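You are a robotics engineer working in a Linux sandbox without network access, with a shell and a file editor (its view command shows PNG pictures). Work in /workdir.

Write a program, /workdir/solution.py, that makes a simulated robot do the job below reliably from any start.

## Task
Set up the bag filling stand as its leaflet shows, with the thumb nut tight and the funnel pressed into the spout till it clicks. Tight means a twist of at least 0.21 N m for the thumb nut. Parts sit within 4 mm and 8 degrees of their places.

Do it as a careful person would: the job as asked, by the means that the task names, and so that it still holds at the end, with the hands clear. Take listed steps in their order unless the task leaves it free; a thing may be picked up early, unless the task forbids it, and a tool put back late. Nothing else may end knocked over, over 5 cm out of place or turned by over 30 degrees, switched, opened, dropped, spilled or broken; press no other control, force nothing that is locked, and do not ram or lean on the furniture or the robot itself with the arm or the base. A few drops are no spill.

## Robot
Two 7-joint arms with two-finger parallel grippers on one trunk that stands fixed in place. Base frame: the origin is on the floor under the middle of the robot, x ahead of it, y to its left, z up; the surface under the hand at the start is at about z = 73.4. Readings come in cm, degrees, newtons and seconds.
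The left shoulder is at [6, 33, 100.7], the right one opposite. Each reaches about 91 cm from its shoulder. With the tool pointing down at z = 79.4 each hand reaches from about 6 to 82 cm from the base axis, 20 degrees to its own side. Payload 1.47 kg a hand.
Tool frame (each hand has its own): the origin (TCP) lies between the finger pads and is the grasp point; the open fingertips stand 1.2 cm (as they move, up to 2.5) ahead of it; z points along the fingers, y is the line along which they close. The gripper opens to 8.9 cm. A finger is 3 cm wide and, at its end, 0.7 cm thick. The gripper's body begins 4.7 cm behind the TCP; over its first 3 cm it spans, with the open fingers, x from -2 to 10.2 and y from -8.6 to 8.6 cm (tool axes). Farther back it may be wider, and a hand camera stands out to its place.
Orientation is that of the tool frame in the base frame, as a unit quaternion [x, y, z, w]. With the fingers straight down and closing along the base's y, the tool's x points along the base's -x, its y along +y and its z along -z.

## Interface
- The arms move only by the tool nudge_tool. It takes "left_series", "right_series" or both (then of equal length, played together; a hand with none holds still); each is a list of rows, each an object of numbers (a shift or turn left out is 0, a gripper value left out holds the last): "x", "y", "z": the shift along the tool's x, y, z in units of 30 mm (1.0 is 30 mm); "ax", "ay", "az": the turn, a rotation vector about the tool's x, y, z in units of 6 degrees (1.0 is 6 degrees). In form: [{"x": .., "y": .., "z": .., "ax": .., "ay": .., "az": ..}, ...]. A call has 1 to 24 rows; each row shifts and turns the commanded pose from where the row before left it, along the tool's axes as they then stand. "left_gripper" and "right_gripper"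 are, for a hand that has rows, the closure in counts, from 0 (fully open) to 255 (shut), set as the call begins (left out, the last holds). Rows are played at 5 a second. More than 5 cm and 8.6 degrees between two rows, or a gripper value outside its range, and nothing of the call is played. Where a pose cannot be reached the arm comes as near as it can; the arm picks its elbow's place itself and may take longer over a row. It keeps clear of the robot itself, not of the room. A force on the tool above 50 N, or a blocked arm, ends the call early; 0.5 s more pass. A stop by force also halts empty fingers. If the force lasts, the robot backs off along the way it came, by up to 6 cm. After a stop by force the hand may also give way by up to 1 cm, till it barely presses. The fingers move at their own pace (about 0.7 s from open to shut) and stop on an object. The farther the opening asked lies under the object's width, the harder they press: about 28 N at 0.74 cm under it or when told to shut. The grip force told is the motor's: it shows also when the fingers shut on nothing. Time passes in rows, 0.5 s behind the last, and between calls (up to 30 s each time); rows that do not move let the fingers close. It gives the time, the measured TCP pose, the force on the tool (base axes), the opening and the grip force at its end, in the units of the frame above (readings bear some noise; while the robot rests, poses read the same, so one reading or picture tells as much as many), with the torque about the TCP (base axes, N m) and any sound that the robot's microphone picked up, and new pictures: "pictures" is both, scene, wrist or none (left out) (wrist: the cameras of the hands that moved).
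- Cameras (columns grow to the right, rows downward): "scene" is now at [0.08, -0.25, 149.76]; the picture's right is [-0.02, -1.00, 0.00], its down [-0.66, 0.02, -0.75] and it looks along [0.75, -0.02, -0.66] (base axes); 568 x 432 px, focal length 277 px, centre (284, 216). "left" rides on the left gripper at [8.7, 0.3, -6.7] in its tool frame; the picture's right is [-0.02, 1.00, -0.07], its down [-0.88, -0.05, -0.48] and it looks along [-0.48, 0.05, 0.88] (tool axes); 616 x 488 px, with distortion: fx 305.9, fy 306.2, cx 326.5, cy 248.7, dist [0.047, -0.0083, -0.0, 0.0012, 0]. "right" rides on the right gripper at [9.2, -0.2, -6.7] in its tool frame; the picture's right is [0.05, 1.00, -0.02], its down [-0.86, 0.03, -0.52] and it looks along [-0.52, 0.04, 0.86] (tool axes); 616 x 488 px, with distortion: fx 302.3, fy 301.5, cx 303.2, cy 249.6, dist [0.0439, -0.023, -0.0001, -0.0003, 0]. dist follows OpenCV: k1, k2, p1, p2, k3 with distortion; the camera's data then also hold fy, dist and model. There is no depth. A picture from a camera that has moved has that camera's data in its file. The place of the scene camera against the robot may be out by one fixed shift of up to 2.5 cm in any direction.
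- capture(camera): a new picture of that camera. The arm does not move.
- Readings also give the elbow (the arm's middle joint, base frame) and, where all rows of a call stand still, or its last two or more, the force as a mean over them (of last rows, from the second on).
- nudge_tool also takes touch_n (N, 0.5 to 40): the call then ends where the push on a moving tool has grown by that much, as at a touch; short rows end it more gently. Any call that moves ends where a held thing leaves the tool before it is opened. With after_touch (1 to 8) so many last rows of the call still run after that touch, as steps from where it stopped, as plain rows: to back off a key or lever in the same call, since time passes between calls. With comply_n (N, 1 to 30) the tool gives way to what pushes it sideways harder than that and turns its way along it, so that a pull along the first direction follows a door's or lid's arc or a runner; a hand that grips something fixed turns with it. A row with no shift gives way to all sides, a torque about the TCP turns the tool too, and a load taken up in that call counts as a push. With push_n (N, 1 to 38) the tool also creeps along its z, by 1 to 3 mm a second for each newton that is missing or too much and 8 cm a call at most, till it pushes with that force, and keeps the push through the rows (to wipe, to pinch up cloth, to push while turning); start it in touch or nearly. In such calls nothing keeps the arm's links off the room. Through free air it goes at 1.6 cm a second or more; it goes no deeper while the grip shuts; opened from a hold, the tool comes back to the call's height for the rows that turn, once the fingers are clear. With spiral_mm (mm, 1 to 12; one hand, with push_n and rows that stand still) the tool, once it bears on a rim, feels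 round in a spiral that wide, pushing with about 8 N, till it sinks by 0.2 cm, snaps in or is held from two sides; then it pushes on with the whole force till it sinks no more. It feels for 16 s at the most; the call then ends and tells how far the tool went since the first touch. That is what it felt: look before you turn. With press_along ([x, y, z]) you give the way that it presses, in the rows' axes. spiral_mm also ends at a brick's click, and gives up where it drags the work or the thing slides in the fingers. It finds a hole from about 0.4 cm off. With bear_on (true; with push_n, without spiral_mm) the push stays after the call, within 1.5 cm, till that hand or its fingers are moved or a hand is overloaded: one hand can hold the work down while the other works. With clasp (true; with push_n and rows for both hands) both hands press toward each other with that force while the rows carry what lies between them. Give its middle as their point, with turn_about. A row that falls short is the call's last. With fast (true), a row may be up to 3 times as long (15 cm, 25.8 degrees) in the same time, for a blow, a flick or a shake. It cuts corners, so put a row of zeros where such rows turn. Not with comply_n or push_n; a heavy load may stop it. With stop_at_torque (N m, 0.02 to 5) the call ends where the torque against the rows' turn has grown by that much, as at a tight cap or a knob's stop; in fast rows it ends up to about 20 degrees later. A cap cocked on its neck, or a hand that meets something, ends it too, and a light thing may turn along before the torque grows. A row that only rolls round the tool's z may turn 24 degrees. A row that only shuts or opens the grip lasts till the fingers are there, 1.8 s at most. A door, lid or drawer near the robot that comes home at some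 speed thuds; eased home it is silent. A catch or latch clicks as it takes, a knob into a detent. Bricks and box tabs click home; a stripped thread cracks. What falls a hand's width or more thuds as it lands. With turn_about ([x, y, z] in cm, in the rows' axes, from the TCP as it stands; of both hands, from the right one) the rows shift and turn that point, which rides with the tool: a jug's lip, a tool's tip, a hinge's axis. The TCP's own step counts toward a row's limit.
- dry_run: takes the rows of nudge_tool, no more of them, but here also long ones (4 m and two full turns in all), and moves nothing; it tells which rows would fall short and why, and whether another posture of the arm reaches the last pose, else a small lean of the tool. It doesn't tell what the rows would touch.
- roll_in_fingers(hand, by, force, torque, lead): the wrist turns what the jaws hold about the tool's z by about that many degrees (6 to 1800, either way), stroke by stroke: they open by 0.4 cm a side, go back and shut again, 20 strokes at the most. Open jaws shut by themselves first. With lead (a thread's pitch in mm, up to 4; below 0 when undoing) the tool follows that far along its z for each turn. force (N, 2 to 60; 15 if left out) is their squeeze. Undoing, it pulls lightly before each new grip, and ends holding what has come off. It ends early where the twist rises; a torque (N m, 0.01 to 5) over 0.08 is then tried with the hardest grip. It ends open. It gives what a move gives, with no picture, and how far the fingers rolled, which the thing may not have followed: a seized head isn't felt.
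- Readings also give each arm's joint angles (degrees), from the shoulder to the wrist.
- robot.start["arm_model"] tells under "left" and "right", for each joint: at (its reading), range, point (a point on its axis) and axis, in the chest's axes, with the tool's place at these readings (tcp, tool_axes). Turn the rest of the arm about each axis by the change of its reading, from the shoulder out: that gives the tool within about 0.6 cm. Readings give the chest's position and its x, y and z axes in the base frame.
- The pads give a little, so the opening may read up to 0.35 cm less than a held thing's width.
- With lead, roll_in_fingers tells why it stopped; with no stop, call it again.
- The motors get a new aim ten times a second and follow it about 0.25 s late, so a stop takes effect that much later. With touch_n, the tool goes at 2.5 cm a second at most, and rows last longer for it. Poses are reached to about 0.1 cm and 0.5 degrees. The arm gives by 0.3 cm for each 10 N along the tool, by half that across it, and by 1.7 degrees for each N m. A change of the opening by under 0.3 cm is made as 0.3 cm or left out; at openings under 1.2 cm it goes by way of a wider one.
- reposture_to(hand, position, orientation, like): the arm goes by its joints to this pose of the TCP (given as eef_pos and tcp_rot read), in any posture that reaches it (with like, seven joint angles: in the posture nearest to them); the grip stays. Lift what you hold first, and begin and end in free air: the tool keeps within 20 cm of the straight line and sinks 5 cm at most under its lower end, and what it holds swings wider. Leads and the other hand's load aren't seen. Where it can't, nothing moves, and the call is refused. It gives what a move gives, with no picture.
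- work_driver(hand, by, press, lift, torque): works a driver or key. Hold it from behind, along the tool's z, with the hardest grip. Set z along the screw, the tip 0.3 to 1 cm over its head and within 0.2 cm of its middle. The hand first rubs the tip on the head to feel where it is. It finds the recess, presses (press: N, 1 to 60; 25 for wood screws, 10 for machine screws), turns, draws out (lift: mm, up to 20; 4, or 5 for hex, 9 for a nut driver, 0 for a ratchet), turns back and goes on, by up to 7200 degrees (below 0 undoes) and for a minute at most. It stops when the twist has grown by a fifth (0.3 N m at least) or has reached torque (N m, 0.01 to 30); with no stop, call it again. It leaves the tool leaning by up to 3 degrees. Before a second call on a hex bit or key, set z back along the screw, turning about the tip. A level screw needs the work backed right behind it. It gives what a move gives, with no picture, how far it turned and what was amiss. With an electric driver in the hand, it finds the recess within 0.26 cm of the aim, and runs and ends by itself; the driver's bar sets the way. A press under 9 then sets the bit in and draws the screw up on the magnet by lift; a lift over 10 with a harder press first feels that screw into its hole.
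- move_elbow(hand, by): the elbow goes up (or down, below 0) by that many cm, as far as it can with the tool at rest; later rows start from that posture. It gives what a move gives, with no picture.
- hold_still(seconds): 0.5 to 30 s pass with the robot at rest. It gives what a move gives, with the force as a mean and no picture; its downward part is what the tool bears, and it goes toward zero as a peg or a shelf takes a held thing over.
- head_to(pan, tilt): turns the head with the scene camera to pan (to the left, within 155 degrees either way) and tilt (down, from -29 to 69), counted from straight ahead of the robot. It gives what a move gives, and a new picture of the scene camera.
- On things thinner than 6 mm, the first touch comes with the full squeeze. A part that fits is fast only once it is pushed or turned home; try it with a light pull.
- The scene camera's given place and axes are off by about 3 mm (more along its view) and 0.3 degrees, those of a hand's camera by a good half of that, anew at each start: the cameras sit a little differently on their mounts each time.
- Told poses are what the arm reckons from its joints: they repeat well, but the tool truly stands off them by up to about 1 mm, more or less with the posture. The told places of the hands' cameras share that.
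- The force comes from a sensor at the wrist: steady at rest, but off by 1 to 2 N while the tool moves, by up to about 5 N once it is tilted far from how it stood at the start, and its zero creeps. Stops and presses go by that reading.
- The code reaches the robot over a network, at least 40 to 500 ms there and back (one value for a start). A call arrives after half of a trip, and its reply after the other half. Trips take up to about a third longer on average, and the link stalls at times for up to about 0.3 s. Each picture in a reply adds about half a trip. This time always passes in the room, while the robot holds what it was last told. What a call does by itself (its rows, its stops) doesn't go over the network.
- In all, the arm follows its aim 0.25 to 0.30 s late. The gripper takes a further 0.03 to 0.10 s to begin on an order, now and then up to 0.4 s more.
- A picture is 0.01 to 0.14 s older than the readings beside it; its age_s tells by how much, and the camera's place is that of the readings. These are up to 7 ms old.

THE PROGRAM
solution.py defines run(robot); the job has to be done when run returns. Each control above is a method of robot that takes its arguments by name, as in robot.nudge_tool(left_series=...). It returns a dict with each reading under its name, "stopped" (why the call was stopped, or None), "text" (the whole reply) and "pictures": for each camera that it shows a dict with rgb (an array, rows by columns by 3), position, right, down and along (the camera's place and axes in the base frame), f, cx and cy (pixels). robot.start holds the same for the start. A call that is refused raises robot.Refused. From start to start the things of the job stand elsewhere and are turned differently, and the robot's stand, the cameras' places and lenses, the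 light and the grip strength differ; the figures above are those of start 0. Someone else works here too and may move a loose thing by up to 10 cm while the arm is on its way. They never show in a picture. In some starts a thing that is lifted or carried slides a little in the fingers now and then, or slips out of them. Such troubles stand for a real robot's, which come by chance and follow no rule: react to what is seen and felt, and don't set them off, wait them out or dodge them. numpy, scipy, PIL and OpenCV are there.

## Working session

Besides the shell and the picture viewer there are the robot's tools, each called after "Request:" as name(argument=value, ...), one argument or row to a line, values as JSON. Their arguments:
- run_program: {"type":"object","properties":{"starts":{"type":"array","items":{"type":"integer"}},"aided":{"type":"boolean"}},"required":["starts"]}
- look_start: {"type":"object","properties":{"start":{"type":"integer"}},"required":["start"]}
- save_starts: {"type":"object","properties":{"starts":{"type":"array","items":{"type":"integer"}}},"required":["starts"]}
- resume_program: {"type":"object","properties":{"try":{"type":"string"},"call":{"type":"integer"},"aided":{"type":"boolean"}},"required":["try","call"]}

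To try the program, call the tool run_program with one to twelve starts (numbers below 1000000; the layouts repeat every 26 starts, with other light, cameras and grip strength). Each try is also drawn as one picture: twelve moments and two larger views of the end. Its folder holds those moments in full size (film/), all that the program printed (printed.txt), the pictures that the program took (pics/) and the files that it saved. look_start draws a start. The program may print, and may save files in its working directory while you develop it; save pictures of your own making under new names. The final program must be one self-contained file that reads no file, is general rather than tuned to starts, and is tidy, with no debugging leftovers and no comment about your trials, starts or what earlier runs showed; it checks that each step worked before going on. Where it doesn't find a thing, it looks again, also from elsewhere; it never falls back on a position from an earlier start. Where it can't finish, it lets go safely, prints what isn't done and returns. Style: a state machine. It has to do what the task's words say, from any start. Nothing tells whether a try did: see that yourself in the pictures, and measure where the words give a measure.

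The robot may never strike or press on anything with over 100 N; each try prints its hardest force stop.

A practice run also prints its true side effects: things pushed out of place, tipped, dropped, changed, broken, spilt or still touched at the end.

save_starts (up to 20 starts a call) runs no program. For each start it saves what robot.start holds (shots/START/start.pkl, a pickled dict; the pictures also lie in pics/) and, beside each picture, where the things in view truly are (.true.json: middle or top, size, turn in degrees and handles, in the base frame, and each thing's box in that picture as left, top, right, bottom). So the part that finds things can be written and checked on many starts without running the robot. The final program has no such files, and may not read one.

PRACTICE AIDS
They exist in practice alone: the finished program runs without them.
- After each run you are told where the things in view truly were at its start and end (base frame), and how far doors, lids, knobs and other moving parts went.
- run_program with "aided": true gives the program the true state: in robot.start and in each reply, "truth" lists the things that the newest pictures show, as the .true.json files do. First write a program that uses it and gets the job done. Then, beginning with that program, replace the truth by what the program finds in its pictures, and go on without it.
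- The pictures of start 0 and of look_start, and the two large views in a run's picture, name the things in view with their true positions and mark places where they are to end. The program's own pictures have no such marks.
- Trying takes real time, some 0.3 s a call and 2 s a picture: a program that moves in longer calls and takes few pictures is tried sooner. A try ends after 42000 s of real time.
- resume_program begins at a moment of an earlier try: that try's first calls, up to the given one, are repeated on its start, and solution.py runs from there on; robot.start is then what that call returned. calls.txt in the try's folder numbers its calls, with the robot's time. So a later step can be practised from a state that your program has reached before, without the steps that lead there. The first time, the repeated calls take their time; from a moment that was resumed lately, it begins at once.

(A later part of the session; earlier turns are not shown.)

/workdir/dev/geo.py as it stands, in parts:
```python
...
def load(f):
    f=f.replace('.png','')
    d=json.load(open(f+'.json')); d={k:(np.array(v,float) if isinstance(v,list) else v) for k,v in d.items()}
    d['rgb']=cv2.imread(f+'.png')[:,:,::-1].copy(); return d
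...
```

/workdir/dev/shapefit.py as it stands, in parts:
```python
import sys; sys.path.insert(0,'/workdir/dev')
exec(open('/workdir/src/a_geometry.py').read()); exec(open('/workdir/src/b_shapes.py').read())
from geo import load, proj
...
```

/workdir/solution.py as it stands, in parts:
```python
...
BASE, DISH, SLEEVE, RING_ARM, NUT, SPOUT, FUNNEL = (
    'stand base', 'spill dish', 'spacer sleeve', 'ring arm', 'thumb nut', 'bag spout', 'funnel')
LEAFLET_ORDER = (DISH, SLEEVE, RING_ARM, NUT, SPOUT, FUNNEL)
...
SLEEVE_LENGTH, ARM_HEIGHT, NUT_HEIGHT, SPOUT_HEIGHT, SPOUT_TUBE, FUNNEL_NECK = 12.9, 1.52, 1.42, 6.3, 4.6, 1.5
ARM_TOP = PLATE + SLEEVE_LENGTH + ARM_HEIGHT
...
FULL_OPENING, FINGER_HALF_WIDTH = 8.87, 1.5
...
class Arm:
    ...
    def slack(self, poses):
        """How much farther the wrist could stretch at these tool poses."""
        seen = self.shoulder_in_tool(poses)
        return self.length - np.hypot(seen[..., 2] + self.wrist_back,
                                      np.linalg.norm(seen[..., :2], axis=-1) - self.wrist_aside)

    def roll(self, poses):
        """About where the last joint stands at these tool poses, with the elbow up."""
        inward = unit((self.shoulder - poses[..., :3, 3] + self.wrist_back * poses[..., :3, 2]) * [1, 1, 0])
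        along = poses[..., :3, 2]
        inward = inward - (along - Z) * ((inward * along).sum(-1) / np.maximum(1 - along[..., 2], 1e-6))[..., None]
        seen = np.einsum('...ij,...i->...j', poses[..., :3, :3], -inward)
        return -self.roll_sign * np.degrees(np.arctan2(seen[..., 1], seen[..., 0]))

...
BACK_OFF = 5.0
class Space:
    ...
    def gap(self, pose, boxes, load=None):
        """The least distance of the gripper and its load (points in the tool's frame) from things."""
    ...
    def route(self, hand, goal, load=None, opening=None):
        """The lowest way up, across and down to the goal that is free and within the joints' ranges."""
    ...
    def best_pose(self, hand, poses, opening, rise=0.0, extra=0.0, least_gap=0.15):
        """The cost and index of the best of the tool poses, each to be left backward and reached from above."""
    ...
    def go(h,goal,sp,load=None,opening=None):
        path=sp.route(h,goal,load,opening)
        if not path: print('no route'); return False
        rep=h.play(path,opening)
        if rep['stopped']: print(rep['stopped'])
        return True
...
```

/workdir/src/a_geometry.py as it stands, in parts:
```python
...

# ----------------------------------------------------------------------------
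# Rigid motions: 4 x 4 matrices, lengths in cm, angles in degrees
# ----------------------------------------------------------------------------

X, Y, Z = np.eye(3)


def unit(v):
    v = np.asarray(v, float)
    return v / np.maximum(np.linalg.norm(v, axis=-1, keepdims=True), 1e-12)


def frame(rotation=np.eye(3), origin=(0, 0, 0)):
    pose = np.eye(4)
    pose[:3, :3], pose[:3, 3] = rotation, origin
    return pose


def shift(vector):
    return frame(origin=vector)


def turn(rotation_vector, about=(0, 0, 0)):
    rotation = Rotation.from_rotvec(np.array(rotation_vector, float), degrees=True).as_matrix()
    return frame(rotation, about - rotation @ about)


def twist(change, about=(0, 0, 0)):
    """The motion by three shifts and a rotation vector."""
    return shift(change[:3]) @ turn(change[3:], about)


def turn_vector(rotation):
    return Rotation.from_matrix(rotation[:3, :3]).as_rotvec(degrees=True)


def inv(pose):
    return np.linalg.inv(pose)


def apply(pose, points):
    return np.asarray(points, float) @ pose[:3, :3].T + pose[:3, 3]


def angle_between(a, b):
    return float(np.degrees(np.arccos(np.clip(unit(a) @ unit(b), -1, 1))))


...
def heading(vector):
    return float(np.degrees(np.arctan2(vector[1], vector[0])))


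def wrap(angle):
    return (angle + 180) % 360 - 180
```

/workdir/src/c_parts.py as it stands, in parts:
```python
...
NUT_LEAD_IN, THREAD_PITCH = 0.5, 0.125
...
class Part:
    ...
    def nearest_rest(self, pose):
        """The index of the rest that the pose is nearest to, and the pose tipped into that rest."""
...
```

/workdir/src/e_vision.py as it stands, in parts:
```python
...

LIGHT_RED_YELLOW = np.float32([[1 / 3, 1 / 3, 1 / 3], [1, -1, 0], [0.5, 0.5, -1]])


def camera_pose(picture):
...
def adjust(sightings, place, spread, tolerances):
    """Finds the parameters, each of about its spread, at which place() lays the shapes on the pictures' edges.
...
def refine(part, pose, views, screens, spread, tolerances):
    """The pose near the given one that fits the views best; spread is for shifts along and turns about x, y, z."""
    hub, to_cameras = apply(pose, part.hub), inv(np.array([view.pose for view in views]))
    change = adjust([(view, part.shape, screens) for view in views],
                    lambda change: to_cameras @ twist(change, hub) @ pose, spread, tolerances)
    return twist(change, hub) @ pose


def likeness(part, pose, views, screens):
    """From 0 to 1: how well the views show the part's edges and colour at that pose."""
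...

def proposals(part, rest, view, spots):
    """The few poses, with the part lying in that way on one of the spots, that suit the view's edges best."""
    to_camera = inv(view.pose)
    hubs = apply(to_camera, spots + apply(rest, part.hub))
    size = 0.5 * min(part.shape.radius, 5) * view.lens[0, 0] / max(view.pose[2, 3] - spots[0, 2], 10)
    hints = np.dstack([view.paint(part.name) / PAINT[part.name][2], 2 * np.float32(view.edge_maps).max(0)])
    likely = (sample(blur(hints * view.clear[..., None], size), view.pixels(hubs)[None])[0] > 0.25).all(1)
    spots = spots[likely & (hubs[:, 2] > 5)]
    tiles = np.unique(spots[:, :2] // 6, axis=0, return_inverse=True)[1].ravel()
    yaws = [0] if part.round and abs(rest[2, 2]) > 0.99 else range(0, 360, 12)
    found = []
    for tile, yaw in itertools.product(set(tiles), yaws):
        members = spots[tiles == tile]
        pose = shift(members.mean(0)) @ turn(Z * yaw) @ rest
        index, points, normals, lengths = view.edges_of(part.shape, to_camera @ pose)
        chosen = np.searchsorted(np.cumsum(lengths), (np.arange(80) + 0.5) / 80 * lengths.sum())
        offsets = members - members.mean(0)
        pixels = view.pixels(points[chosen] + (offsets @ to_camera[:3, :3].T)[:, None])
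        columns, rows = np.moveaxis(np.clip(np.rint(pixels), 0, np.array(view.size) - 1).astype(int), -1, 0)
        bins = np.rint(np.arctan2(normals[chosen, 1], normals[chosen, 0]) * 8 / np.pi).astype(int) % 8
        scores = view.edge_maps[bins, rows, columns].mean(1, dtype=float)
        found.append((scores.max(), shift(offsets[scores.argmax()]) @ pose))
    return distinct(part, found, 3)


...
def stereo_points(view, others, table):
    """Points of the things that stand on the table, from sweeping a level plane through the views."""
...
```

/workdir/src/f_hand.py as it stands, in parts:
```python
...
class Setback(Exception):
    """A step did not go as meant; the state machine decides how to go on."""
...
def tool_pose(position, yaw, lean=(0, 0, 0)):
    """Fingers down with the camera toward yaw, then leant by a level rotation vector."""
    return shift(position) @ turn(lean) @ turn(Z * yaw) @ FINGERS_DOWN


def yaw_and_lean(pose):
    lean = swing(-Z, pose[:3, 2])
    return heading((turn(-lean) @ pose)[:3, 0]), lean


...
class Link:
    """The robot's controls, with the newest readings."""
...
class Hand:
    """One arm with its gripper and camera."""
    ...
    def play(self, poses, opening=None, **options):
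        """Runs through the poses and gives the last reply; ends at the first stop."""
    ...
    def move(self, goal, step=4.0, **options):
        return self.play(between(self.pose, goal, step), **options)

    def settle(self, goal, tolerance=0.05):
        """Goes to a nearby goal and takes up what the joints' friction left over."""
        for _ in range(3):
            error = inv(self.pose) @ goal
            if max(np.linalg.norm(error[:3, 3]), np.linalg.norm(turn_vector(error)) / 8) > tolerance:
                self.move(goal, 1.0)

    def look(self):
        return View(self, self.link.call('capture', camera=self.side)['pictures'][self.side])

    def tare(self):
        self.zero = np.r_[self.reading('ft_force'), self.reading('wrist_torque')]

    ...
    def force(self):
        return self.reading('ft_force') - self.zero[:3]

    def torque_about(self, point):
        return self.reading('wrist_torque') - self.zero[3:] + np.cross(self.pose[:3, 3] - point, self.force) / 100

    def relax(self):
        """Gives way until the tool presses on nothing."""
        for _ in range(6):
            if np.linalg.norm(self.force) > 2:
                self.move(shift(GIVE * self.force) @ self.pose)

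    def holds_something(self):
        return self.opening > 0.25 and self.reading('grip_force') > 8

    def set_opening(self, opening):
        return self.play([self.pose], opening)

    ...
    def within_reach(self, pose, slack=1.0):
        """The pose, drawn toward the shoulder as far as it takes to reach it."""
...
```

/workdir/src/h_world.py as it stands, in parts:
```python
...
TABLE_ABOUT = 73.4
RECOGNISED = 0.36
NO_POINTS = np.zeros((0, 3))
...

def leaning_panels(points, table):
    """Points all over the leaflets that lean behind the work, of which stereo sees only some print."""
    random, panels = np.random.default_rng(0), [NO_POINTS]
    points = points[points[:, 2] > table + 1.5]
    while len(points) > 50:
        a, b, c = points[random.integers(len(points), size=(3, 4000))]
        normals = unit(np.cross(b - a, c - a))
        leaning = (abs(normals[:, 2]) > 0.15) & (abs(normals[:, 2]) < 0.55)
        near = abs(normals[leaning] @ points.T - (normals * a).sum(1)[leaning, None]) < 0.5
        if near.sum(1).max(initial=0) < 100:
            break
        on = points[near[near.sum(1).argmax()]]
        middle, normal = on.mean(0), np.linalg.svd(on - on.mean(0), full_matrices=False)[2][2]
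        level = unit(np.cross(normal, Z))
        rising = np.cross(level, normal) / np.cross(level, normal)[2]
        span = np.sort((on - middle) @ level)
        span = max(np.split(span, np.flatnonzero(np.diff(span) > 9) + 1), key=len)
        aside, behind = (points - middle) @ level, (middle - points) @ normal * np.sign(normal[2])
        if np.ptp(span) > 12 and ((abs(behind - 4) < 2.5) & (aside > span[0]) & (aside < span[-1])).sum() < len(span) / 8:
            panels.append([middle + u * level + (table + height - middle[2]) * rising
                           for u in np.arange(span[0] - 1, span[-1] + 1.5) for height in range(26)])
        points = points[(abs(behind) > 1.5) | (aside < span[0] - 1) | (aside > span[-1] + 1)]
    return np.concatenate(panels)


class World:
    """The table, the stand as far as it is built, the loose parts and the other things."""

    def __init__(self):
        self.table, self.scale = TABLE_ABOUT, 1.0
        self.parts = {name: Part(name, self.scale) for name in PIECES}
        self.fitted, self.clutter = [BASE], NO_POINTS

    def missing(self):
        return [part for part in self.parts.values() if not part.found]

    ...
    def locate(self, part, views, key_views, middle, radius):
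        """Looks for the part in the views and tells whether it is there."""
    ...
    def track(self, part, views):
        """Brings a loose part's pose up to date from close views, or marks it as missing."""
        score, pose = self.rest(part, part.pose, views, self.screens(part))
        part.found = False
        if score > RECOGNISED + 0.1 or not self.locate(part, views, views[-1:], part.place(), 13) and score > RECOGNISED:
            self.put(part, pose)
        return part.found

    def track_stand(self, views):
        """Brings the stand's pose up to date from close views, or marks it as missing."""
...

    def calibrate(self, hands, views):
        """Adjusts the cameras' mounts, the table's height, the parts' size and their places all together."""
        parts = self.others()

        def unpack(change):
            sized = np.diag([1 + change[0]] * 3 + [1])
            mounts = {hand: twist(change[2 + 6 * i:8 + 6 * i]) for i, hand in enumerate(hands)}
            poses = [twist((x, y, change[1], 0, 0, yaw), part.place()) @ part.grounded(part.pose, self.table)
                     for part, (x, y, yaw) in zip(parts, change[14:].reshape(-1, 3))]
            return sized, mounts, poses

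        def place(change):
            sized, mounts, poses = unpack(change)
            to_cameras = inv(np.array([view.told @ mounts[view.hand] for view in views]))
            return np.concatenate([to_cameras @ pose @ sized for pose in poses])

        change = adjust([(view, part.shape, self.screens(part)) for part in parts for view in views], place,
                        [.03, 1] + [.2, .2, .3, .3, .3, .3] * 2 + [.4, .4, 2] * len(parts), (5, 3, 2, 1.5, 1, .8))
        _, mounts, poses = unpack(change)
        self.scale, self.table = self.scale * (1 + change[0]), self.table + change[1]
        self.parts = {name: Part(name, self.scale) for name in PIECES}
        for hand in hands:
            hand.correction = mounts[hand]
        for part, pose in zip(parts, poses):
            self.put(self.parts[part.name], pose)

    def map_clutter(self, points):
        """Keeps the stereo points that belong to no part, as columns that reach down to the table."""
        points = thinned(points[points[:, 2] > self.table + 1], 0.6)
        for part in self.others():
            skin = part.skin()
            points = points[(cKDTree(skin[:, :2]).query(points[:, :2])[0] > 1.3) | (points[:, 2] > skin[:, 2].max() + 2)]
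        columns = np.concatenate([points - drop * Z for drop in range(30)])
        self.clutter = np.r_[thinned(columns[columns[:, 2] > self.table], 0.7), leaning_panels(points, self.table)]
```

View /workdir/dev/m.png

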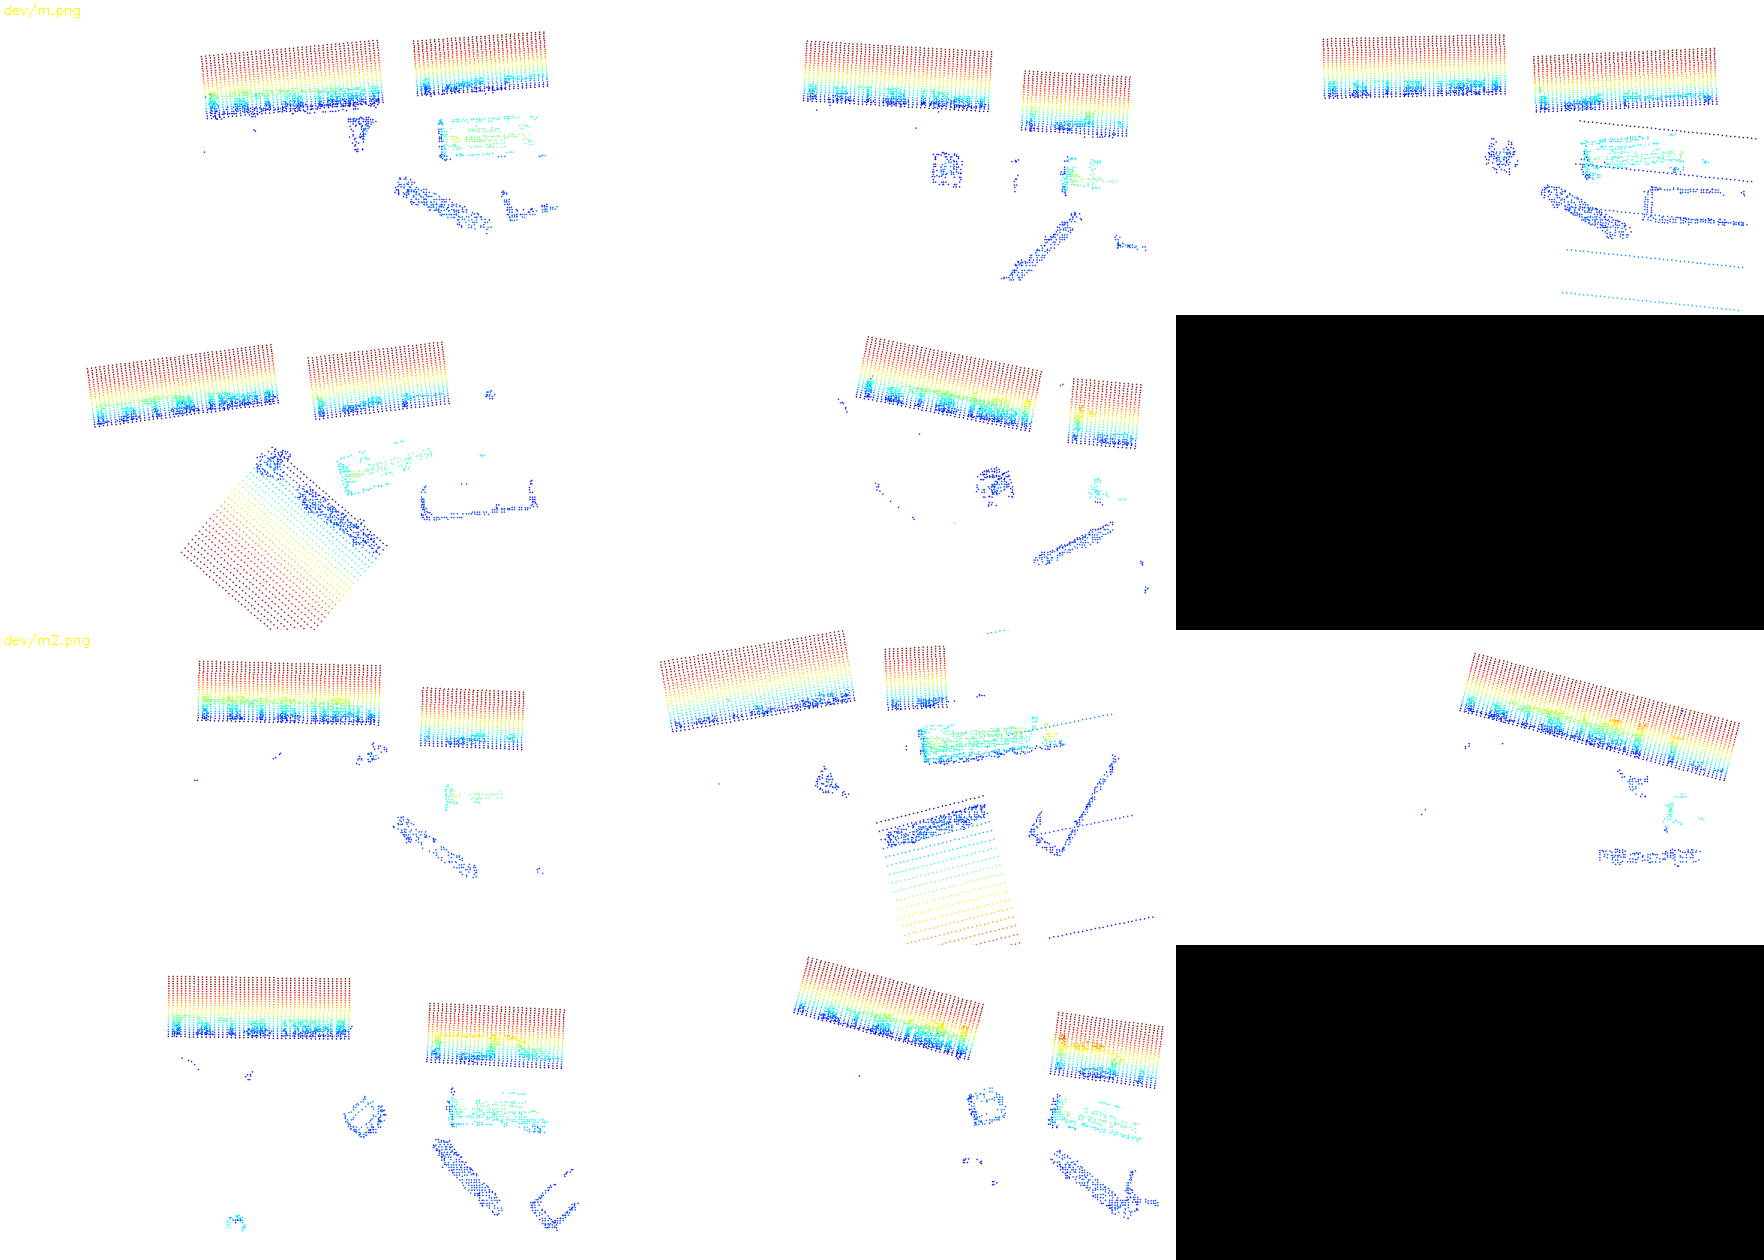

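```bash
cd /workdir && python3 - <<'E'
s=open('src/h_world.py').read()
old=s[s.index("def leaning_panels"):s.index("class World")]
new='''def leaning_panels(points, table):
    """Points all over the leaflets that lean back behind the work, of which stereo sees only some print."""
    def leans_back(normal):
        return (abs(abs(normal[..., 2]) - 0.37) < 0.2) & (normal[..., 0] * np.sign(normal[..., 2]) < -0.7)

    random, panels = np.random.default_rng(0), [NO_POINTS]
    while len(points) > 50:
        a, b, c = points[random.integers(len(points), size=(3, 6000))]
        normals = unit(np.cross(b - a, c - a))
        leaning = leans_back(normals)
        near = abs(normals[leaning] @ points.T - (normals * a).sum(1)[leaning, None]) < 0.5
        if near.sum(1).max(initial=0) < 70:
            break
        on = points[near[near.sum(1).argmax()]]
        middle, normal = on.mean(0), np.linalg.svd(on - on.mean(0), full_matrices=False)[2][2]
        level = unit(np.cross(normal, Z))
        rising = np.cross(level, normal) / np.cross(level, normal)[2]
        span = np.sort((on - middle) @ level)
        span = max(np.split(span, np.flatnonzero(np.diff(span) > 9) + 1), key=len)
        aside, behind = (points - middle) @ level, (middle - points) @ normal * np.sign(normal[2])
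        abreast = (aside > span[0] - 1) & (aside < span[-1] + 1)
        if leans_back(normal) and np.ptp(on[:, 2]) > 3 and (abreast & (abs(behind - 5) < 3)).sum() < len(span) / 8:
            panels.append([middle + u * level + (table + height - middle[2]) * rising
                           for u in np.arange(span[0] - 1, span[-1] + 1.5) for height in range(26)])
        points = points[(abs(behind) > 1.5) | ~abreast]
    return np.concatenate(panels)


'''
s=s.replace(old,new).replace("RECOGNISED = 0.36","RECOGNISED = 0.4")
s=s.replace("        columns = np.conc","        points = points[cKDTree(points).query_ball_point(points, 2.0, return_length=True) >= 7]\n        columns = np.conc")
open('src/h_world.py','w').write(s)
E
cat > src/i_job.py <<'E'
# ----------------------------------------------------------------------------
# The state machine
# ----------------------------------------------------------------------------

SURVEY_REACH, SURVEY_HEIGHT, WORK_RADIUS = 57, 41, 42
HOVER, TOUCH = 0.8, 4
TIGHT, TIGHT_AIM = 0.21, 0.3
MOST_SETBACKS = 25

Plan = collections.namedtuple('Plan', 'cost hand hold take target')


class Job:
    """Sets up the stand. Each state does one step, checks it and returns the next state, or raises a Setback."""

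    def __init__(self, robot):
        self.link, self.world = Link(robot), World()
        self.hands = [Hand(self.link, side) for side in ('left', 'right')]
        self.hand, self.part, self.plan, self.grip = self.hands[0], None, None, None
        self.nut_tight = self.funnel_clicked = False
        self.setbacks = 0

    def run(self, state):
        while state:
            try:
                state = state()
            except Setback as setback:
                print(f'Setback: {setback}.')
                self.setbacks += 1
                state = self.recover if self.setbacks <= MOST_SETBACKS else self.finish

    # ---- Moves that several states share

    def travel(self, hand, goal, opening=None):
        """Takes the hand, with what it holds, through free space to the goal; the other hand makes way first."""
        if hand is not self.hand:
            self.travel(self.hand, self.hand.parking)
            self.hand = hand
        held = self.grip is not None
        space = self.world.space(self.part) if held else self.world.space()
        path = space.route(hand, goal, apply(self.grip, self.part.shape.skin) if held else None, opening)
        if not path:
            raise Setback(f'the {hand.side} hand has no free way')
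        stopped = hand.play(path, opening)['stopped']
        if np.linalg.norm(hand.pose[:3, 3] - goal[:3, 3]) > 2 or held and not hand.holds_something():
            raise Setback(f'the {hand.side} hand did not arrive as meant ({stopped})')

    def look_down(self, hand, spot):
        """Three views from high over a spot, far enough apart for stereo."""
        views = []
        for offset in ((6, 0), (0, -6 * np.sign(hand.arm.shoulder[1])), (0, 0)):
            eye = np.r_[np.add(spot[:2], offset), self.world.table + SURVEY_HEIGHT]
            self.travel(hand, hand.within_reach(hand.camera_at(eye, 0, -33 * Y), 2), FULL_OPENING)
            views.append(hand.look())
        return views

    def look_aslant(self, hand, point, distance, yaws):
        """A view of the point from that distance, from the easiest of the given sides; none if all are blocked."""
        poses = np.array([hand.looking_at(point, distance, yaw, lean * Y) for yaw in yaws for lean in (0, -15, -30, -45)])
        index = self.world.space().best_pose(hand, poses, FULL_OPENING, least_gap=3)[1]
        if index is None:
            return []
        self.travel(hand, poses[index], FULL_OPENING)
        return [hand.look()]

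    def nearest_hand(self, point):
        return min(self.hands, key=lambda hand: np.linalg.norm(hand.arm.shoulder - point))

    def let_go(self):
        """Opens the fingers a little and draws them back."""
        self.hand.relax()
        self.hand.set_opening(self.hand.opening + 1.5)
        self.grip = None
        self.hand.move(self.hand.pose @ shift(-BACK_OFF * Z), 1.0)

    # ---- States: finding things

    def survey(self):
        world, views, stations = self.world, [hand.look() for hand in self.hands], []
        for hand in self.hands[::-1]:
            outward = np.sign(hand.arm.shoulder[1])
            stations += [self.look_down(hand, (SURVEY_REACH, outward * aside)) for aside in (32, 10)]
        views, key_views = views + sum(stations, []), [station[-1] for station in stations]
        if not world.locate(world.parts[BASE], views, key_views[1::2], (SURVEY_REACH, 0), WORK_RADIUS):
            raise Setback('the stand base is not in sight')
        world.table = world.parts[BASE].pose[2, 3]
        world.calibrate(self.hands, views)
        middle = world.parts[BASE].place()
        for part in world.missing():
            world.locate(part, views, key_views, middle, WORK_RADIUS)
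        world.map_clutter(np.concatenate([stereo_points(view, others, world.table) for *others, view in stations]))
        for hand, side in itertools.product(self.hands, (-1, 1)):
            views += self.look_aslant(hand, middle + 6 * Z, 24, side * np.arange(60, 121, 20))
        world.calibrate(self.hands, views)
        return self.choose

    def search(self):
        world, part = self.world, self.world.missing()[0]
        middle = world.parts[BASE].place()
        spots = [middle + offset for offset in ((-8, 0, 0), (-8, 22, 0), (-8, -22, 0), (-24, 12, 0), (-24, -12, 0))]
        for spot in ([] if part.pose is None else [part.place() - 4 * X]) + spots:
            views = self.look_down(self.nearest_hand(spot), spot)
            if world.locate(part, views, views[-2:], spot, 26):
                return self.choose
        raise Setback(f'the {part.name} is not in sight')

    def choose(self):
        world = self.world
        if world.missing():
            return self.search
        if NUT in world.fitted and not self.nut_tight:
            return self.reach_nut
        waiting = [name for name in LEAFLET_ORDER if name not in world.fitted]
        if not waiting:
            return self.finish if self.funnel_clicked else self.press_funnel
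        self.part = world.parts[waiting[0]]
        self.plan = plan_transfer(world, self.hands, self.part)
        return self.approach

    # ---- States: bringing a part to its place

    def approach(self):
        world, part, (_, hand, hold, take, _) = self.world, self.part, self.plan
        planned, views = part.pose, []
        for rise in (7, 0):
            self.travel(hand, hand.within_reach(shift(rise * Z) @ take @ shift(-BACK_OFF * Z)), hold.width + JAW_ROOM)
            views.append(hand.look())
            if not world.track(part, views):
                return self.choose
            take = closest(part.pose @ part.symmetries @ hold.pose, take)
            if np.abs(apply(planned, part.hub) - part.place()).max() > 0.8 or apart(take, self.plan.take) > 2:
                print(f'The {part.name} has moved.')
                return self.choose
        self.plan = self.plan._replace(take=take)
        return self.take

    def take(self):
        part, (_, hand, hold, take, _) = self.part, self.plan
        hand.move(take @ shift(-BACK_OFF * Z))
        hand.tare()
        hand.move(take, 1.0, touch_n=TOUCH)
        if apart(hand.pose, take) > 0.5:
            raise Setback(f'the fingers met something on the way to the {part.name}')
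        hand.settle(take, 0.08)
        hand.set_opening(0)
        if abs(hand.opening - hold.width) > 0.35:
            raise Setback(f'the fingers did not close on the {part.name}')
        self.grip = inv(hold.pose)
        hand.move(shift(3 * Z) @ hand.pose, 1.0)
        return self.carry if self.plan.target is None else self.set_down

    def see_grip(self, views):
        """Brings up to date how the part sits in the fingers."""
        score, self.grip = fit_held(self.part, self.grip, views) if self.hand.holds_something() else (0, self.grip)
        if score < RECOGNISED * 0.7:
            raise Setback(f'the {self.part.name} is not in the fingers as it was')

    def carry(self):
        world, hand, part = self.world, self.hand, self.part
        self.see_grip([hand.look()])
        poses = world.seat(part) @ part.symmetries @ inv(self.grip)
        index = world.space(part).best_pose(hand, poses, hand.opening + 1.5, part.entry + HOVER, least_gap=0)[1]
        if index is None:
            raise Setback(f'the {part.name} cannot be fitted as it is held')
        self.goal = poses[index]
        self.travel(hand, hand.within_reach(shift((part.entry + HOVER + 4) * Z) @ self.goal))
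        return self.align

    def align(self):
        world, hand, part, views = self.world, self.hand, self.part, []
        for _ in range(4):
            views = views[-1:] + [hand.look()]
            self.see_grip(views[-1:])
            part.pose = hand.pose @ self.grip
            if not world.track_stand(views[-1:]):
                raise Setback('the stand is not where it was')
            self.goal = closest(world.seat(part) @ part.symmetries @ inv(self.grip), self.goal)
            hover = shift((part.entry + HOVER) * Z) @ self.goal
            if apart(hand.pose, hover) < 0.3:
                hand.settle(hover)
                return self.insert
            hand.settle(hover)
        raise Setback(f'the {part.name} does not keep still over its place')

    def insert(self):
        hand, part = self.hand, self.part
        hand.tare()
        for _ in range(5):
            hand.move(shift(-(self.short() + 0.4) * Z) @ hand.pose, 0.3, touch_n=TOUCH)
            if self.short() > 0.15:
                hand.play([hand.pose] * 3, push_n=7, spiral_mm=4, press_along=(-hand.pose[2, :3]).tolist())
            if self.short() < (0.8 if part.name == FUNNEL else 0.2):
                part.pose = hand.pose @ self.grip
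                self.let_go()
                return self.inspect
            hand.relax()
        raise Setback(f'the {part.name} does not go home')

    def short(self):
        return self.hand.pose[2, 3] - self.goal[2, 3]

    def inspect(self):
        world, hand, part = self.world, self.hand, self.part
        yaw = yaw_and_lean(hand.pose)[0]
        views = [hand.look()] + self.look_aslant(hand, part.place(), 22, yaw + np.r_[-120:-59:20, 60:121:20])
        world.track_stand(views)
        screens = world.screens(part)
        part.pose = refine(part, part.pose, views, screens, (.3, .3, .3, 4, 4, 4), (8, 5, 3, 2, 1.2, 1))
        seat = world.seat(part)
        offset, tilt = part.place() - apply(seat, part.hub), angle_between(part.pose[:3, 2], Z)
        if likeness(part, part.pose, views, screens) < RECOGNISED * 0.8 or np.linalg.norm(offset) > 1:
            raise Setback(f'the {part.name} did not stay in its place')
        world.fitted.append(part.name)
        print(f'The {part.name} is on the stand.', offset, tilt)
        return self.choose

    def set_down(self):
        world, hand, part = self.world, self.hand, self.part
        self.travel(hand, shift(2.5 * Z) @ self.plan.target @ inv(self.grip))
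        self.see_grip([hand.look()])
        goal = self.plan.target @ inv(self.grip)
        hand.settle(shift(Z) @ goal, 0.15)
        hand.tare()
        hand.move(shift(-0.4 * Z) @ goal, 0.25, touch_n=TOUCH)
        self.let_go()
        part.pose = self.plan.target
        world.track(part, [hand.look()])
        return self.choose

    # ---- States: the thumb nut and the funnel's catch

    def reach_nut(self):
        world = self.world
        self.part = nut = world.parts[NUT]
        self.stroke = plan_stroke(world, self.hands)
        hand, hold, first, _ = self.stroke
        self.travel(hand, first @ shift(-BACK_OFF * Z), hold.width + JAW_ROOM)
        self.turned = 0
        return self.turn_nut

    def turn_nut(self):
        world, nut, (hand, hold, first, sweep) = self.world, self.part, self.stroke
        world.track_nut([hand.look()])
        start = closest(nut.pose @ nut.symmetries @ hold.pose, first)
        hand.move(start, 1.0, touch_n=TOUCH)
        hand.settle(start)
        hand.tare()
        hand.set_opening(0)
        if abs(hand.opening - hold.width) > 0.35:
            raise Setback('the fingers did not close on the thumb nut')
        start, axis = hand.pose, nut.place()

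        def at(angle):
            return shift(-(0.1 + THREAD_PITCH * angle / 360) * Z) @ turn(-angle * Z, axis) @ start

        step = 8 if world.nut_gap() > 0.25 else 3
        stopped = hand.play([at(angle) for angle in np.arange(0, sweep + 1, step)], stop_at_torque=0.15)['stopped']
        angle = (-turn_vector(hand.pose @ inv(start))[2] + 20) % 360 - 20
        if stopped:
            for _ in range(30):
                if hand.torque_about(axis)[2] > TIGHT_AIM:
                    self.nut_tight = True
                    break
                hand.play([turn(-2 * Z, axis) @ hand.pose])
            angle = (-turn_vector(hand.pose @ inv(start))[2] + 20) % 360 - 20
        nut.pose = shift(-THREAD_PITCH * angle / 360 * Z) @ turn(-angle * Z, axis) @ nut.pose
        self.turned += angle
        if self.nut_tight:
            self.let_go()
            arm = world.parts[RING_ARM]
            arm.pose = world.seat(arm)
            return self.choose
        if self.turned > 5000:
            raise Setback('the thumb nut does not get tight')
        hand.set_opening(hold.width + JAW_ROOM)
        hand.play([shift(0.3 * Z) @ at(back) for back in np.linspace(angle, 0, int(angle / 20) + 2)], fast=True)
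        return self.turn_nut

    def press_funnel(self):
        world, funnel = self.world, self.world.parts[FUNNEL]
        tip = apply(funnel.pose, 4 * Z)
        poses = np.array([tool_pose(tip, yaw, lean * Y) @ shift(-2.5 * Z) for yaw in range(-90, 91, 30) for lean in (0, -10, -20, -30)])
        cost, index, hand = min(((*world.space(funnel).best_pose(hand, poses, 1, 6), hand) for hand in self.hands),
                                key=lambda entry: entry[0])
        self.travel(hand, shift(6 * Z) @ poses[index], 1.0)
        hand.tare()
        hand.move(shift(-2.5 * Z) @ poses[index], 0.5, touch_n=TOUCH)
        for _ in range(20):
            hand.play([shift(-0.2 * Z) @ hand.pose])
            if hand.force[2] > 38:
                break
        self.funnel_clicked = True
        hand.relax()
        hand.move(shift(6 * Z) @ poses[index], 1.0)
        hand.look()
        return self.choose

    # ---- States: setbacks and the end

    def recover(self):
        return self.finish

    def finish(self):
        self.travel(self.hand, self.hand.parking)


def run(robot):
    job = Job(robot)
    job.run(job.survey)
E
python3 - <<'E'
s=open('/workdir/src/a_geometry.py').read()
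s+='''def apart(poses, pose):
    """How far poses are from a pose, with 8 degrees counting as about 1 cm."""
    return np.linalg.norm((poses - pose)[..., :3, :] * [5, 5, 5, 1], axis=(-2, -1))


def closest(poses, pose):
    return poses[apart(poses, pose).argmin()]


'''
open('/workdir/src/a_geometry.py','w').write(s)
s=open('/workdir/src/f_hand.py').read()
s=s.replace('''    def tare(self):''','''    def camera_at(self, eye, yaw, lean):
        """The tool pose of that yaw and lean which puts the camera at the eye."""
        pose = tool_pose((0, 0, 0), yaw, lean)
        return shift(eye - apply(pose, self.mount[:3, 3])) @ pose

    def looking_at(self, point, distance, yaw, lean):
        sight = (tool_pose((0, 0, 0), yaw, lean) @ self.mount)[:3, :3] @ unit((0, -0.1, 1))
        return self.camera_at(point - distance * sight, yaw, lean)

    def tare(self):''')
open('/workdir/src/f_hand.py','w').write(s)
s=open('/workdir/src/e_vision.py').read()
s=s.replace('''def proposals(''','''def fit_held(part, grip, views):
    """The likeness and the pose in the tool's frame of a held part, which may have slid or swung between the pads."""
    tool, screens = views[-1].told @ inv(views[-1].hand.mount), np.zeros((0, 4, 3))
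    to_cameras, pads = inv(np.array([view.hand.mount @ view.hand.correction for view in views])), 1.7 * Z

    def fit(guess, spread, tolerances, doubt):
        change = adjust([(view, part.shape, screens) for view in views],
                        lambda change: to_cameras @ twist(change, pads) @ guess, spread, tolerances)
        fitted = twist(change, pads) @ guess
        return likeness(part, tool @ fitted, views[-1:], screens) - doubt, fitted

    fits = [fit(grip, (.1, .03, .06, 1, 1.5, 1), (6, 4, 2.5, 1.5, 1), 0)]
    fits += [fit(twist((x, 0, z, 0, angle, 0), pads) @ grip, (.4, .04, .4, 1.5, 8, 1.5), (12, 8, 5, 3, 2, 1.2), 0.04)
             for x, z, angle in SLIDES]
    return max(fits, key=lambda entry: entry[0])


def proposals(''').replace("[0.5, 0.5, -1]])\n","[0.5, 0.5, -1]])\nSLIDES = ((0, 0, 0), (0, .7, 0), (.6, .2, 0), (-.6, .2, 0), (0, .2, 12), (0, .2, -12), (0, .2, 25), (0, .2, -25))\n")
open('/workdir/src/e_vision.py','w').write(s)
s=open('/workdir/src/h_world.py').read()
s=s.replace('''    def calibrate(self''','''    def track_nut(self, views):
        """Brings up to date how far down the stud the nut is, and how it is turned."""
        self.track_stand(views)
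        nut, post = self.parts[NUT], self.parts[BASE].pose[:3, 3]
        upright = shift((post - nut.place()) * [1, 1, 0]) @ nut.nearest_rest(nut.pose)[1]
        nut.pose = refine(nut, upright, views, self.screens(nut), (.03, .03, .2, 0, 0, 8), (6, 4, 2.5, 1.5, 1))

    def nut_gap(self):
        return self.parts[NUT].place()[2] - self.table - self.scale * (ARM_TOP + NUT_HEIGHT / 2)

    def calibrate(self''')
s+='''# ----------------------------------------------------------------------------
# Choosing the hand and the hold
# ----------------------------------------------------------------------------

JAW_ROOM = 2.0
AWKWARD = 9.0

Plan = collections.namedtuple('Plan', 'cost hand hold take target')
Stroke = collections.namedtuple('Stroke', 'hand hold first sweep')


def free_spot(world, part):
    """A roomy spot on the table before the stand that both hands reach."""
    base, things = world.parts[BASE].place(), cKDTree(world.space(part).points[:, :2])
    spots = base[:2] + np.array(list(itertools.product(range(-24, 1, 2), range(-26, 27, 2))))
    spots = spots[spots[:, 0] > 38]
    costs = np.maximum(0, 13 - things.query(spots)[0]) + np.linalg.norm(spots - (46, 0.5 * base[1]), axis=1) / 6
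    return np.r_[spots[costs.argmin()], world.table]


def table_targets(world, part, worst_rest):
    """Poses in which the part may be put down on the table, and what it costs to go on from each."""
    spot = shift(free_spot(world, part))
    targets = [np.concatenate([spot @ turn(Z * yaw) @ rest @ part.symmetries
                               for yaw in (range(0, 360, 15) if index or not part.round else [0])])
               for index, rest in enumerate(part.rests[:worst_rest + 1])]
    return np.concatenate(targets), np.repeat(AWKWARD * np.arange(len(targets)), [len(poses) for poses in targets])


def plan_transfer(world, hands, part):
    """How to take the part to its seat or, where that is awkward, first to a better place on the table."""
    space, seats = world.space(part), world.seat(part) @ part.symmetries

    @functools.cache
    def taking(hand, index):
        poses = part.pose @ part.symmetries @ part.holds[index].pose
        cost, best = space.best_pose(hand, poses, part.holds[index].width + JAW_ROOM, 3)
        return cost, poses[best]

    def best_plan(targets, extra, rise, limit):
        best = Plan(limit, None, None, None, None)
        for (index, hold), hand in itertools.product(enumerate(part.holds), hands):
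            if hold.cost < best.cost and (hold.fits or targets is not seats):
                cost, take = taking(hand, index)
                if hold.cost + cost < best.cost:
                    more, target = space.best_pose(hand, targets @ hold.pose, hold.width + 1.5, rise, extra)
                    if hold.cost + cost + more < best.cost:
                        best = Plan(hold.cost + cost + more, hand, hold, take, None if targets is seats else targets[target])
        return best

    plan = best_plan(seats, 0, part.entry + HOVER, np.inf)
    rest = part.nearest_rest(part.pose)[0]
    well_placed = rest == 0 and np.linalg.norm((part.place() - free_spot(world, part))[:2]) < 4
    if plan.cost > AWKWARD and not well_placed:
        staged = best_plan(*table_targets(world, part, min(rest, 1)), 3, plan.cost - 3)
        plan = staged if staged.hand else plan
    if not plan.hand:
        raise Setback(f'neither hand can take the {part.name} as it lies')
    return plan


def plan_stroke(world, hands):
    """The hand, hold and starting pose with which the nut can be turned farthest in one go."""
    nut, options = world.parts[NUT], []
    space = world.space(nut)
    seat = shift((nut.place()[2] - apply(world.seat(nut), nut.hub)[2]) * Z) @ world.seat(nut)
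    for hand, hold in itertools.product(hands, nut.holds):
        poses = np.array([seat @ turn(-Z * angle) @ hold.pose for angle in range(0, 360, 12)])
        boxes = hand.boxes(hold.width + JAW_ROOM)
        free = ((hand.arm.slack(poses) > 1.5) & (hand.arm.slack(poses @ shift(-BACK_OFF * Z)) > 0.7)
                & (abs(hand.arm.roll(poses)) < 140) & [space.gap(pose, boxes) > 0.1 for pose in poses])
        for first in range(len(poses)):
            sweep = 12 * np.argmin(np.r_[np.roll(free, -first), False]) - 48
            options.append((sweep - 20 * hold.cost, Stroke(hand, hold, turn(-18 * Z, seat[:3, 3]) @ poses[first], sweep)))
    stroke = max(options, key=lambda option: option[0])[1]
    if stroke.sweep < 24:
        raise Setback('neither hand has room to turn the thumb nut')
    return stroke


'''
open('/workdir/src/h_world.py','w').write(s)
s=open('/workdir/src/i_job.py').read()
s=s.replace("Plan = collections.namedtuple('Plan', 'cost hand hold take target')\n\n","")
open('/workdir/src/i_job.py','w').write(s)
E
cat > dev/wrap.py <<'E'

# ---- development wrapper
import pickle, time, os, sys, traceback, glob
np.set_printoptions(precision=2,suppress=True,linewidth=200)
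TN={BASE:'filling stand base',FUNNEL:'filling funnel'}
_T={}; _N=[0]; _L=[None]
def dbg(*a):
    if _L[0] is None: _L[0]=open('dbg.txt','w')
    _print(*a,file=_L[0],flush=True)
_print=print
def print(*a): _print(*a); dbg('>>',*a)
_call=Link.call
def call(self,control,**a):
    rep=_call(self,control,**a); _N[0]+=1
    for o in rep.get('truth') or []: _T[o['name']]=dict(o,n=_N[0])
    ex={k:(v[15:110] if k=='stopped' else v) for k,v in rep.items() if v is not None and not k.startswith(('left_','right_','chest','head','stopped in')) and 'joints allow' not in k and k not in('text','truth','pictures','t')}
    if control!='capture':
        s='left' if 'left_series' in a or a.get('hand')=='left' else 'right'; r=self.readings
        dbg('    #%d t%.0f %s %s rows%d'%(_N[0],r['t'],sys._getframe(2).f_code.co_name,s[0],len(a.get(s+'_series',[]))),{k:v for k,v in a.items() if 'series' not in k and k!='press_along'},r[s+'_eef_pos'],'F',r[s+'_ft_force'],'T',r[s+'_wrist_torque'],'w',r[s+'_width'],r[s+'_grip_force'],ex or '')
    else: dbg('    #%d capture'%_N[0])
    return rep
Link.call=call
def err(p,pose=None):
    o=_T.get(TN.get(p.name,p.name)); pose=p.pose if pose is None else pose
    if pose is None: return ''
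    if not o or o['n']<_N[0]: return '%s at %s tilt %.1f'%(p.name,apply(pose,p.shape.middle),angle_between(pose[:3,2],Z))
    return '%s err %s tilt %.1f/%s'%(p.name,apply(pose,p.shape.middle)-o['centre'],angle_between(pose[:3,2],Z),o['tilt'])+('' if p.round else ' yaw %.1f/%s'%(wrap(heading(pose[:3,0])-90),o['yaw']))
_fh=fit_held
def fit_held(part,grip,views):
    t=time.time(); sc,g=_fh(part,grip,views); d=g@inv(grip); dbg('  held %.2f'%sc,'d',apply(d,1.7*Z)-1.7*Z,turn_vector(d),err(part,views[-1].hand.pose@g),'%.1fs'%(time.time()-t)); return sc,g
def _wrapw(name):
    f=getattr(World,name)
    def g(self,*a,**k):
        t=time.time(); r=f(self,*a,**k); p=a[0] if isinstance(a[0],Part) else self.parts[NUT if 'nut' in name else BASE]; V=a[1] if isinstance(a[0],Part) else a[-1]
        dbg('  '+name,r,p.name,'like %.2f'%(likeness(p,p.pose,V,self.screens(p)) if p.pose is not None else 0),err(p),'%.1fs'%(time.time()-t),*(['scale %.3f table %.2f'%(self.scale,self.table)] if name=='calibrate' else [])); return r
    setattr(World,name,g)
for _n in('locate','track','track_stand','track_nut','calibrate','measure'):
    if hasattr(World,_n): _wrapw(_n)
_pt=plan_transfer
def plan_transfer(*a):
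    t=time.time(); p=_pt(*a); dbg('  plan',a[2].name,'%.1f'%p.cost,p.hand.side,'pitch %.0f'%angle_between(p.hold.pose[:3,2],-Z),'yaw/lean',*yaw_and_lean(p.take),'staged' if p.target is not None else '','%.1fs'%(time.time()-t)); return p
class _P(pickle.Pickler):
    def persistent_id(s,o): return 'link' if isinstance(o,Link) else ('c',o.__name__) if isinstance(o,type) and globals().get(o.__name__) is o else None
def run(robot):
    job=Job(robot); state=job.survey; t0=time.time(); cfg={}
    exec(open('/workdir/dev/cfg.py').read(),globals(),cfg)
    if robot.start['t']>1:
        class U(pickle.Unpickler):
            def persistent_load(s,i): return job.link if i=='link' else globals()[i[1]]
        f=glob.glob('/workdir/runs/%s/st_%03d_*.pkl'%cfg['RESUME'][:2]); f=[x for x in f if cfg['RESUME'][2] in x][0]
        job.__dict__.update(U(open(f,'rb')).load()); state=getattr(job,cfg['RESUME'][2]); _N[0]=cfg['RESUME'][1]+_N[0]
    def traced(f):
        def g():
            dbg('STATE',f.__name__,'call',_N[0],'real %.0f'%(time.time()-t0))
            if f.__name__ in cfg['SAVE']: _P(open('st_%03d_%s.pkl'%(_N[0],f.__name__),'wb')).dump({k:v for k,v in job.__dict__.items() if not callable(v)})
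            if 'HOOK' in cfg and cfg['HOOK'](job,f.__name__): return None
            return f()
        return g
    first=state.__name__
    for n in STATES: setattr(job,n,traced(getattr(job,n)))
    try: job.run(getattr(job,first))
    except Exception: dbg(traceback.format_exc()); raise
E
cat > dev/cfg.py <<'E'
SAVE=('choose','align','insert','turn_nut','press_funnel','recover','reach_nut','tighten_nut')
RESUME=('',0,'choose')
E
cat > dev/build.sh <<'E'
cd /workdir; cat src/*.py > /tmp/final.py
if [ "$1" = final ]; then cp /tmp/final.py solution.py; else
(cat /tmp/final.py dev/wrap.py; python3 -c "
import re; s=open('src/i_job.py').read(); print('STATES=',sorted(set(re.findall(r'self\.(\w+)\b(?![(.\w])',s))&set(re.findall(r'def (\w+)\(self\)',s))|{'survey'}))") > solution.py; fi
python3 -c "import solution" && tail -1 solution.py; rm -rf __pycache__
E
sh dev/build.sh
```

```text
STATES= ['align', 'approach', 'carry', 'choose', 'finish', 'insert', 'inspect', 'press_funnel', 'reach_nut', 'recover', 'search', 'set_down', 'survey', 'take', 'turn_nut']
```

Request:
run_program(
  starts=[2],
  aided=true,
)

```text
start 2: the program ran to its end; ended at 126 s after 49 calls; force stops 0; side effects: filler dish is still touched; picture: runs/013_start2/film.png
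truly, at the start (base frame, cm): spill dish middle [66.8, 24.8, 73.5], turned 57.0 degrees; spacer sleeve middle [68.8, 9.1, 78.7], turned -110.0 degrees; ring arm middle [43.9, 24.1, 73.0], turned 81.0 degrees; bag spout middle [53.3, 8.2, 75.4], turned 65.0 degrees; thumb nut middle [42.3, -13.4, 73.0], turned -16.0 degrees; filling funnel middle [38.0, -6.0, 76.1], turned -175.0 degrees; filling stand base middle [59.5, -1.6, 80.7], turned -51.0 degrees; burnt bar middle [49.3, -36.2, 73.9], turned -81.0 degrees; bar rest middle [49.3, -36.2, 72.8], turned -81.0 degrees; terminal nut middle [61.2, -40.5, 80.8], turned -88.0 degrees; funnel rest middle [68.3, -20.2, 73.7], turned -123.0 degrees
truly, at the end (base frame, cm): spill dish middle [34.1, 60.7, 101.3], turned 134.0 degrees; spacer sleeve middle [68.8, 9.1, 78.7], turned -110.0 degrees; ring arm middle [43.9, 24.1, 73.0], turned 81.0 degrees; bag spout middle [53.3, 8.2, 75.4], turned 65.0 degrees; thumb nut middle [42.3, -13.4, 73.0], turned -16.0 degrees; filling funnel middle [38.0, -6.0, 76.1], turned -175.0 degrees; sealer press arm middle [62.0, -72.2, 99.1], turned to 100.0 degrees (shut 0.0, open 100.0); terminal nut middle [61.7, -61.4, 80.8], turned -88.0 degrees; scrap tray middle [45.9, -72.4, 73.3], turned -59.0 degrees; new bar middle [61.5, -50.9, 79.5], turned -89.0 degrees; terminal nut middle [61.2, -40.5, 80.8], turned -88.0 degrees; bag sealer middle [61.3, -54.7, 78.3], turned -89.0 degrees; burnt bar middle [49.3, -36.2, 73.9], turned -81.0 degrees; bar rest middle [49.3, -36.2, 72.8], turned -81.0 degrees
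truly, parts that move: sealer press arm turns from 0 (shut) to 100 (open) degrees: 100 at the start, 100 to 100 on the way, 100 at the end
Setback: the left hand has no free way.
```

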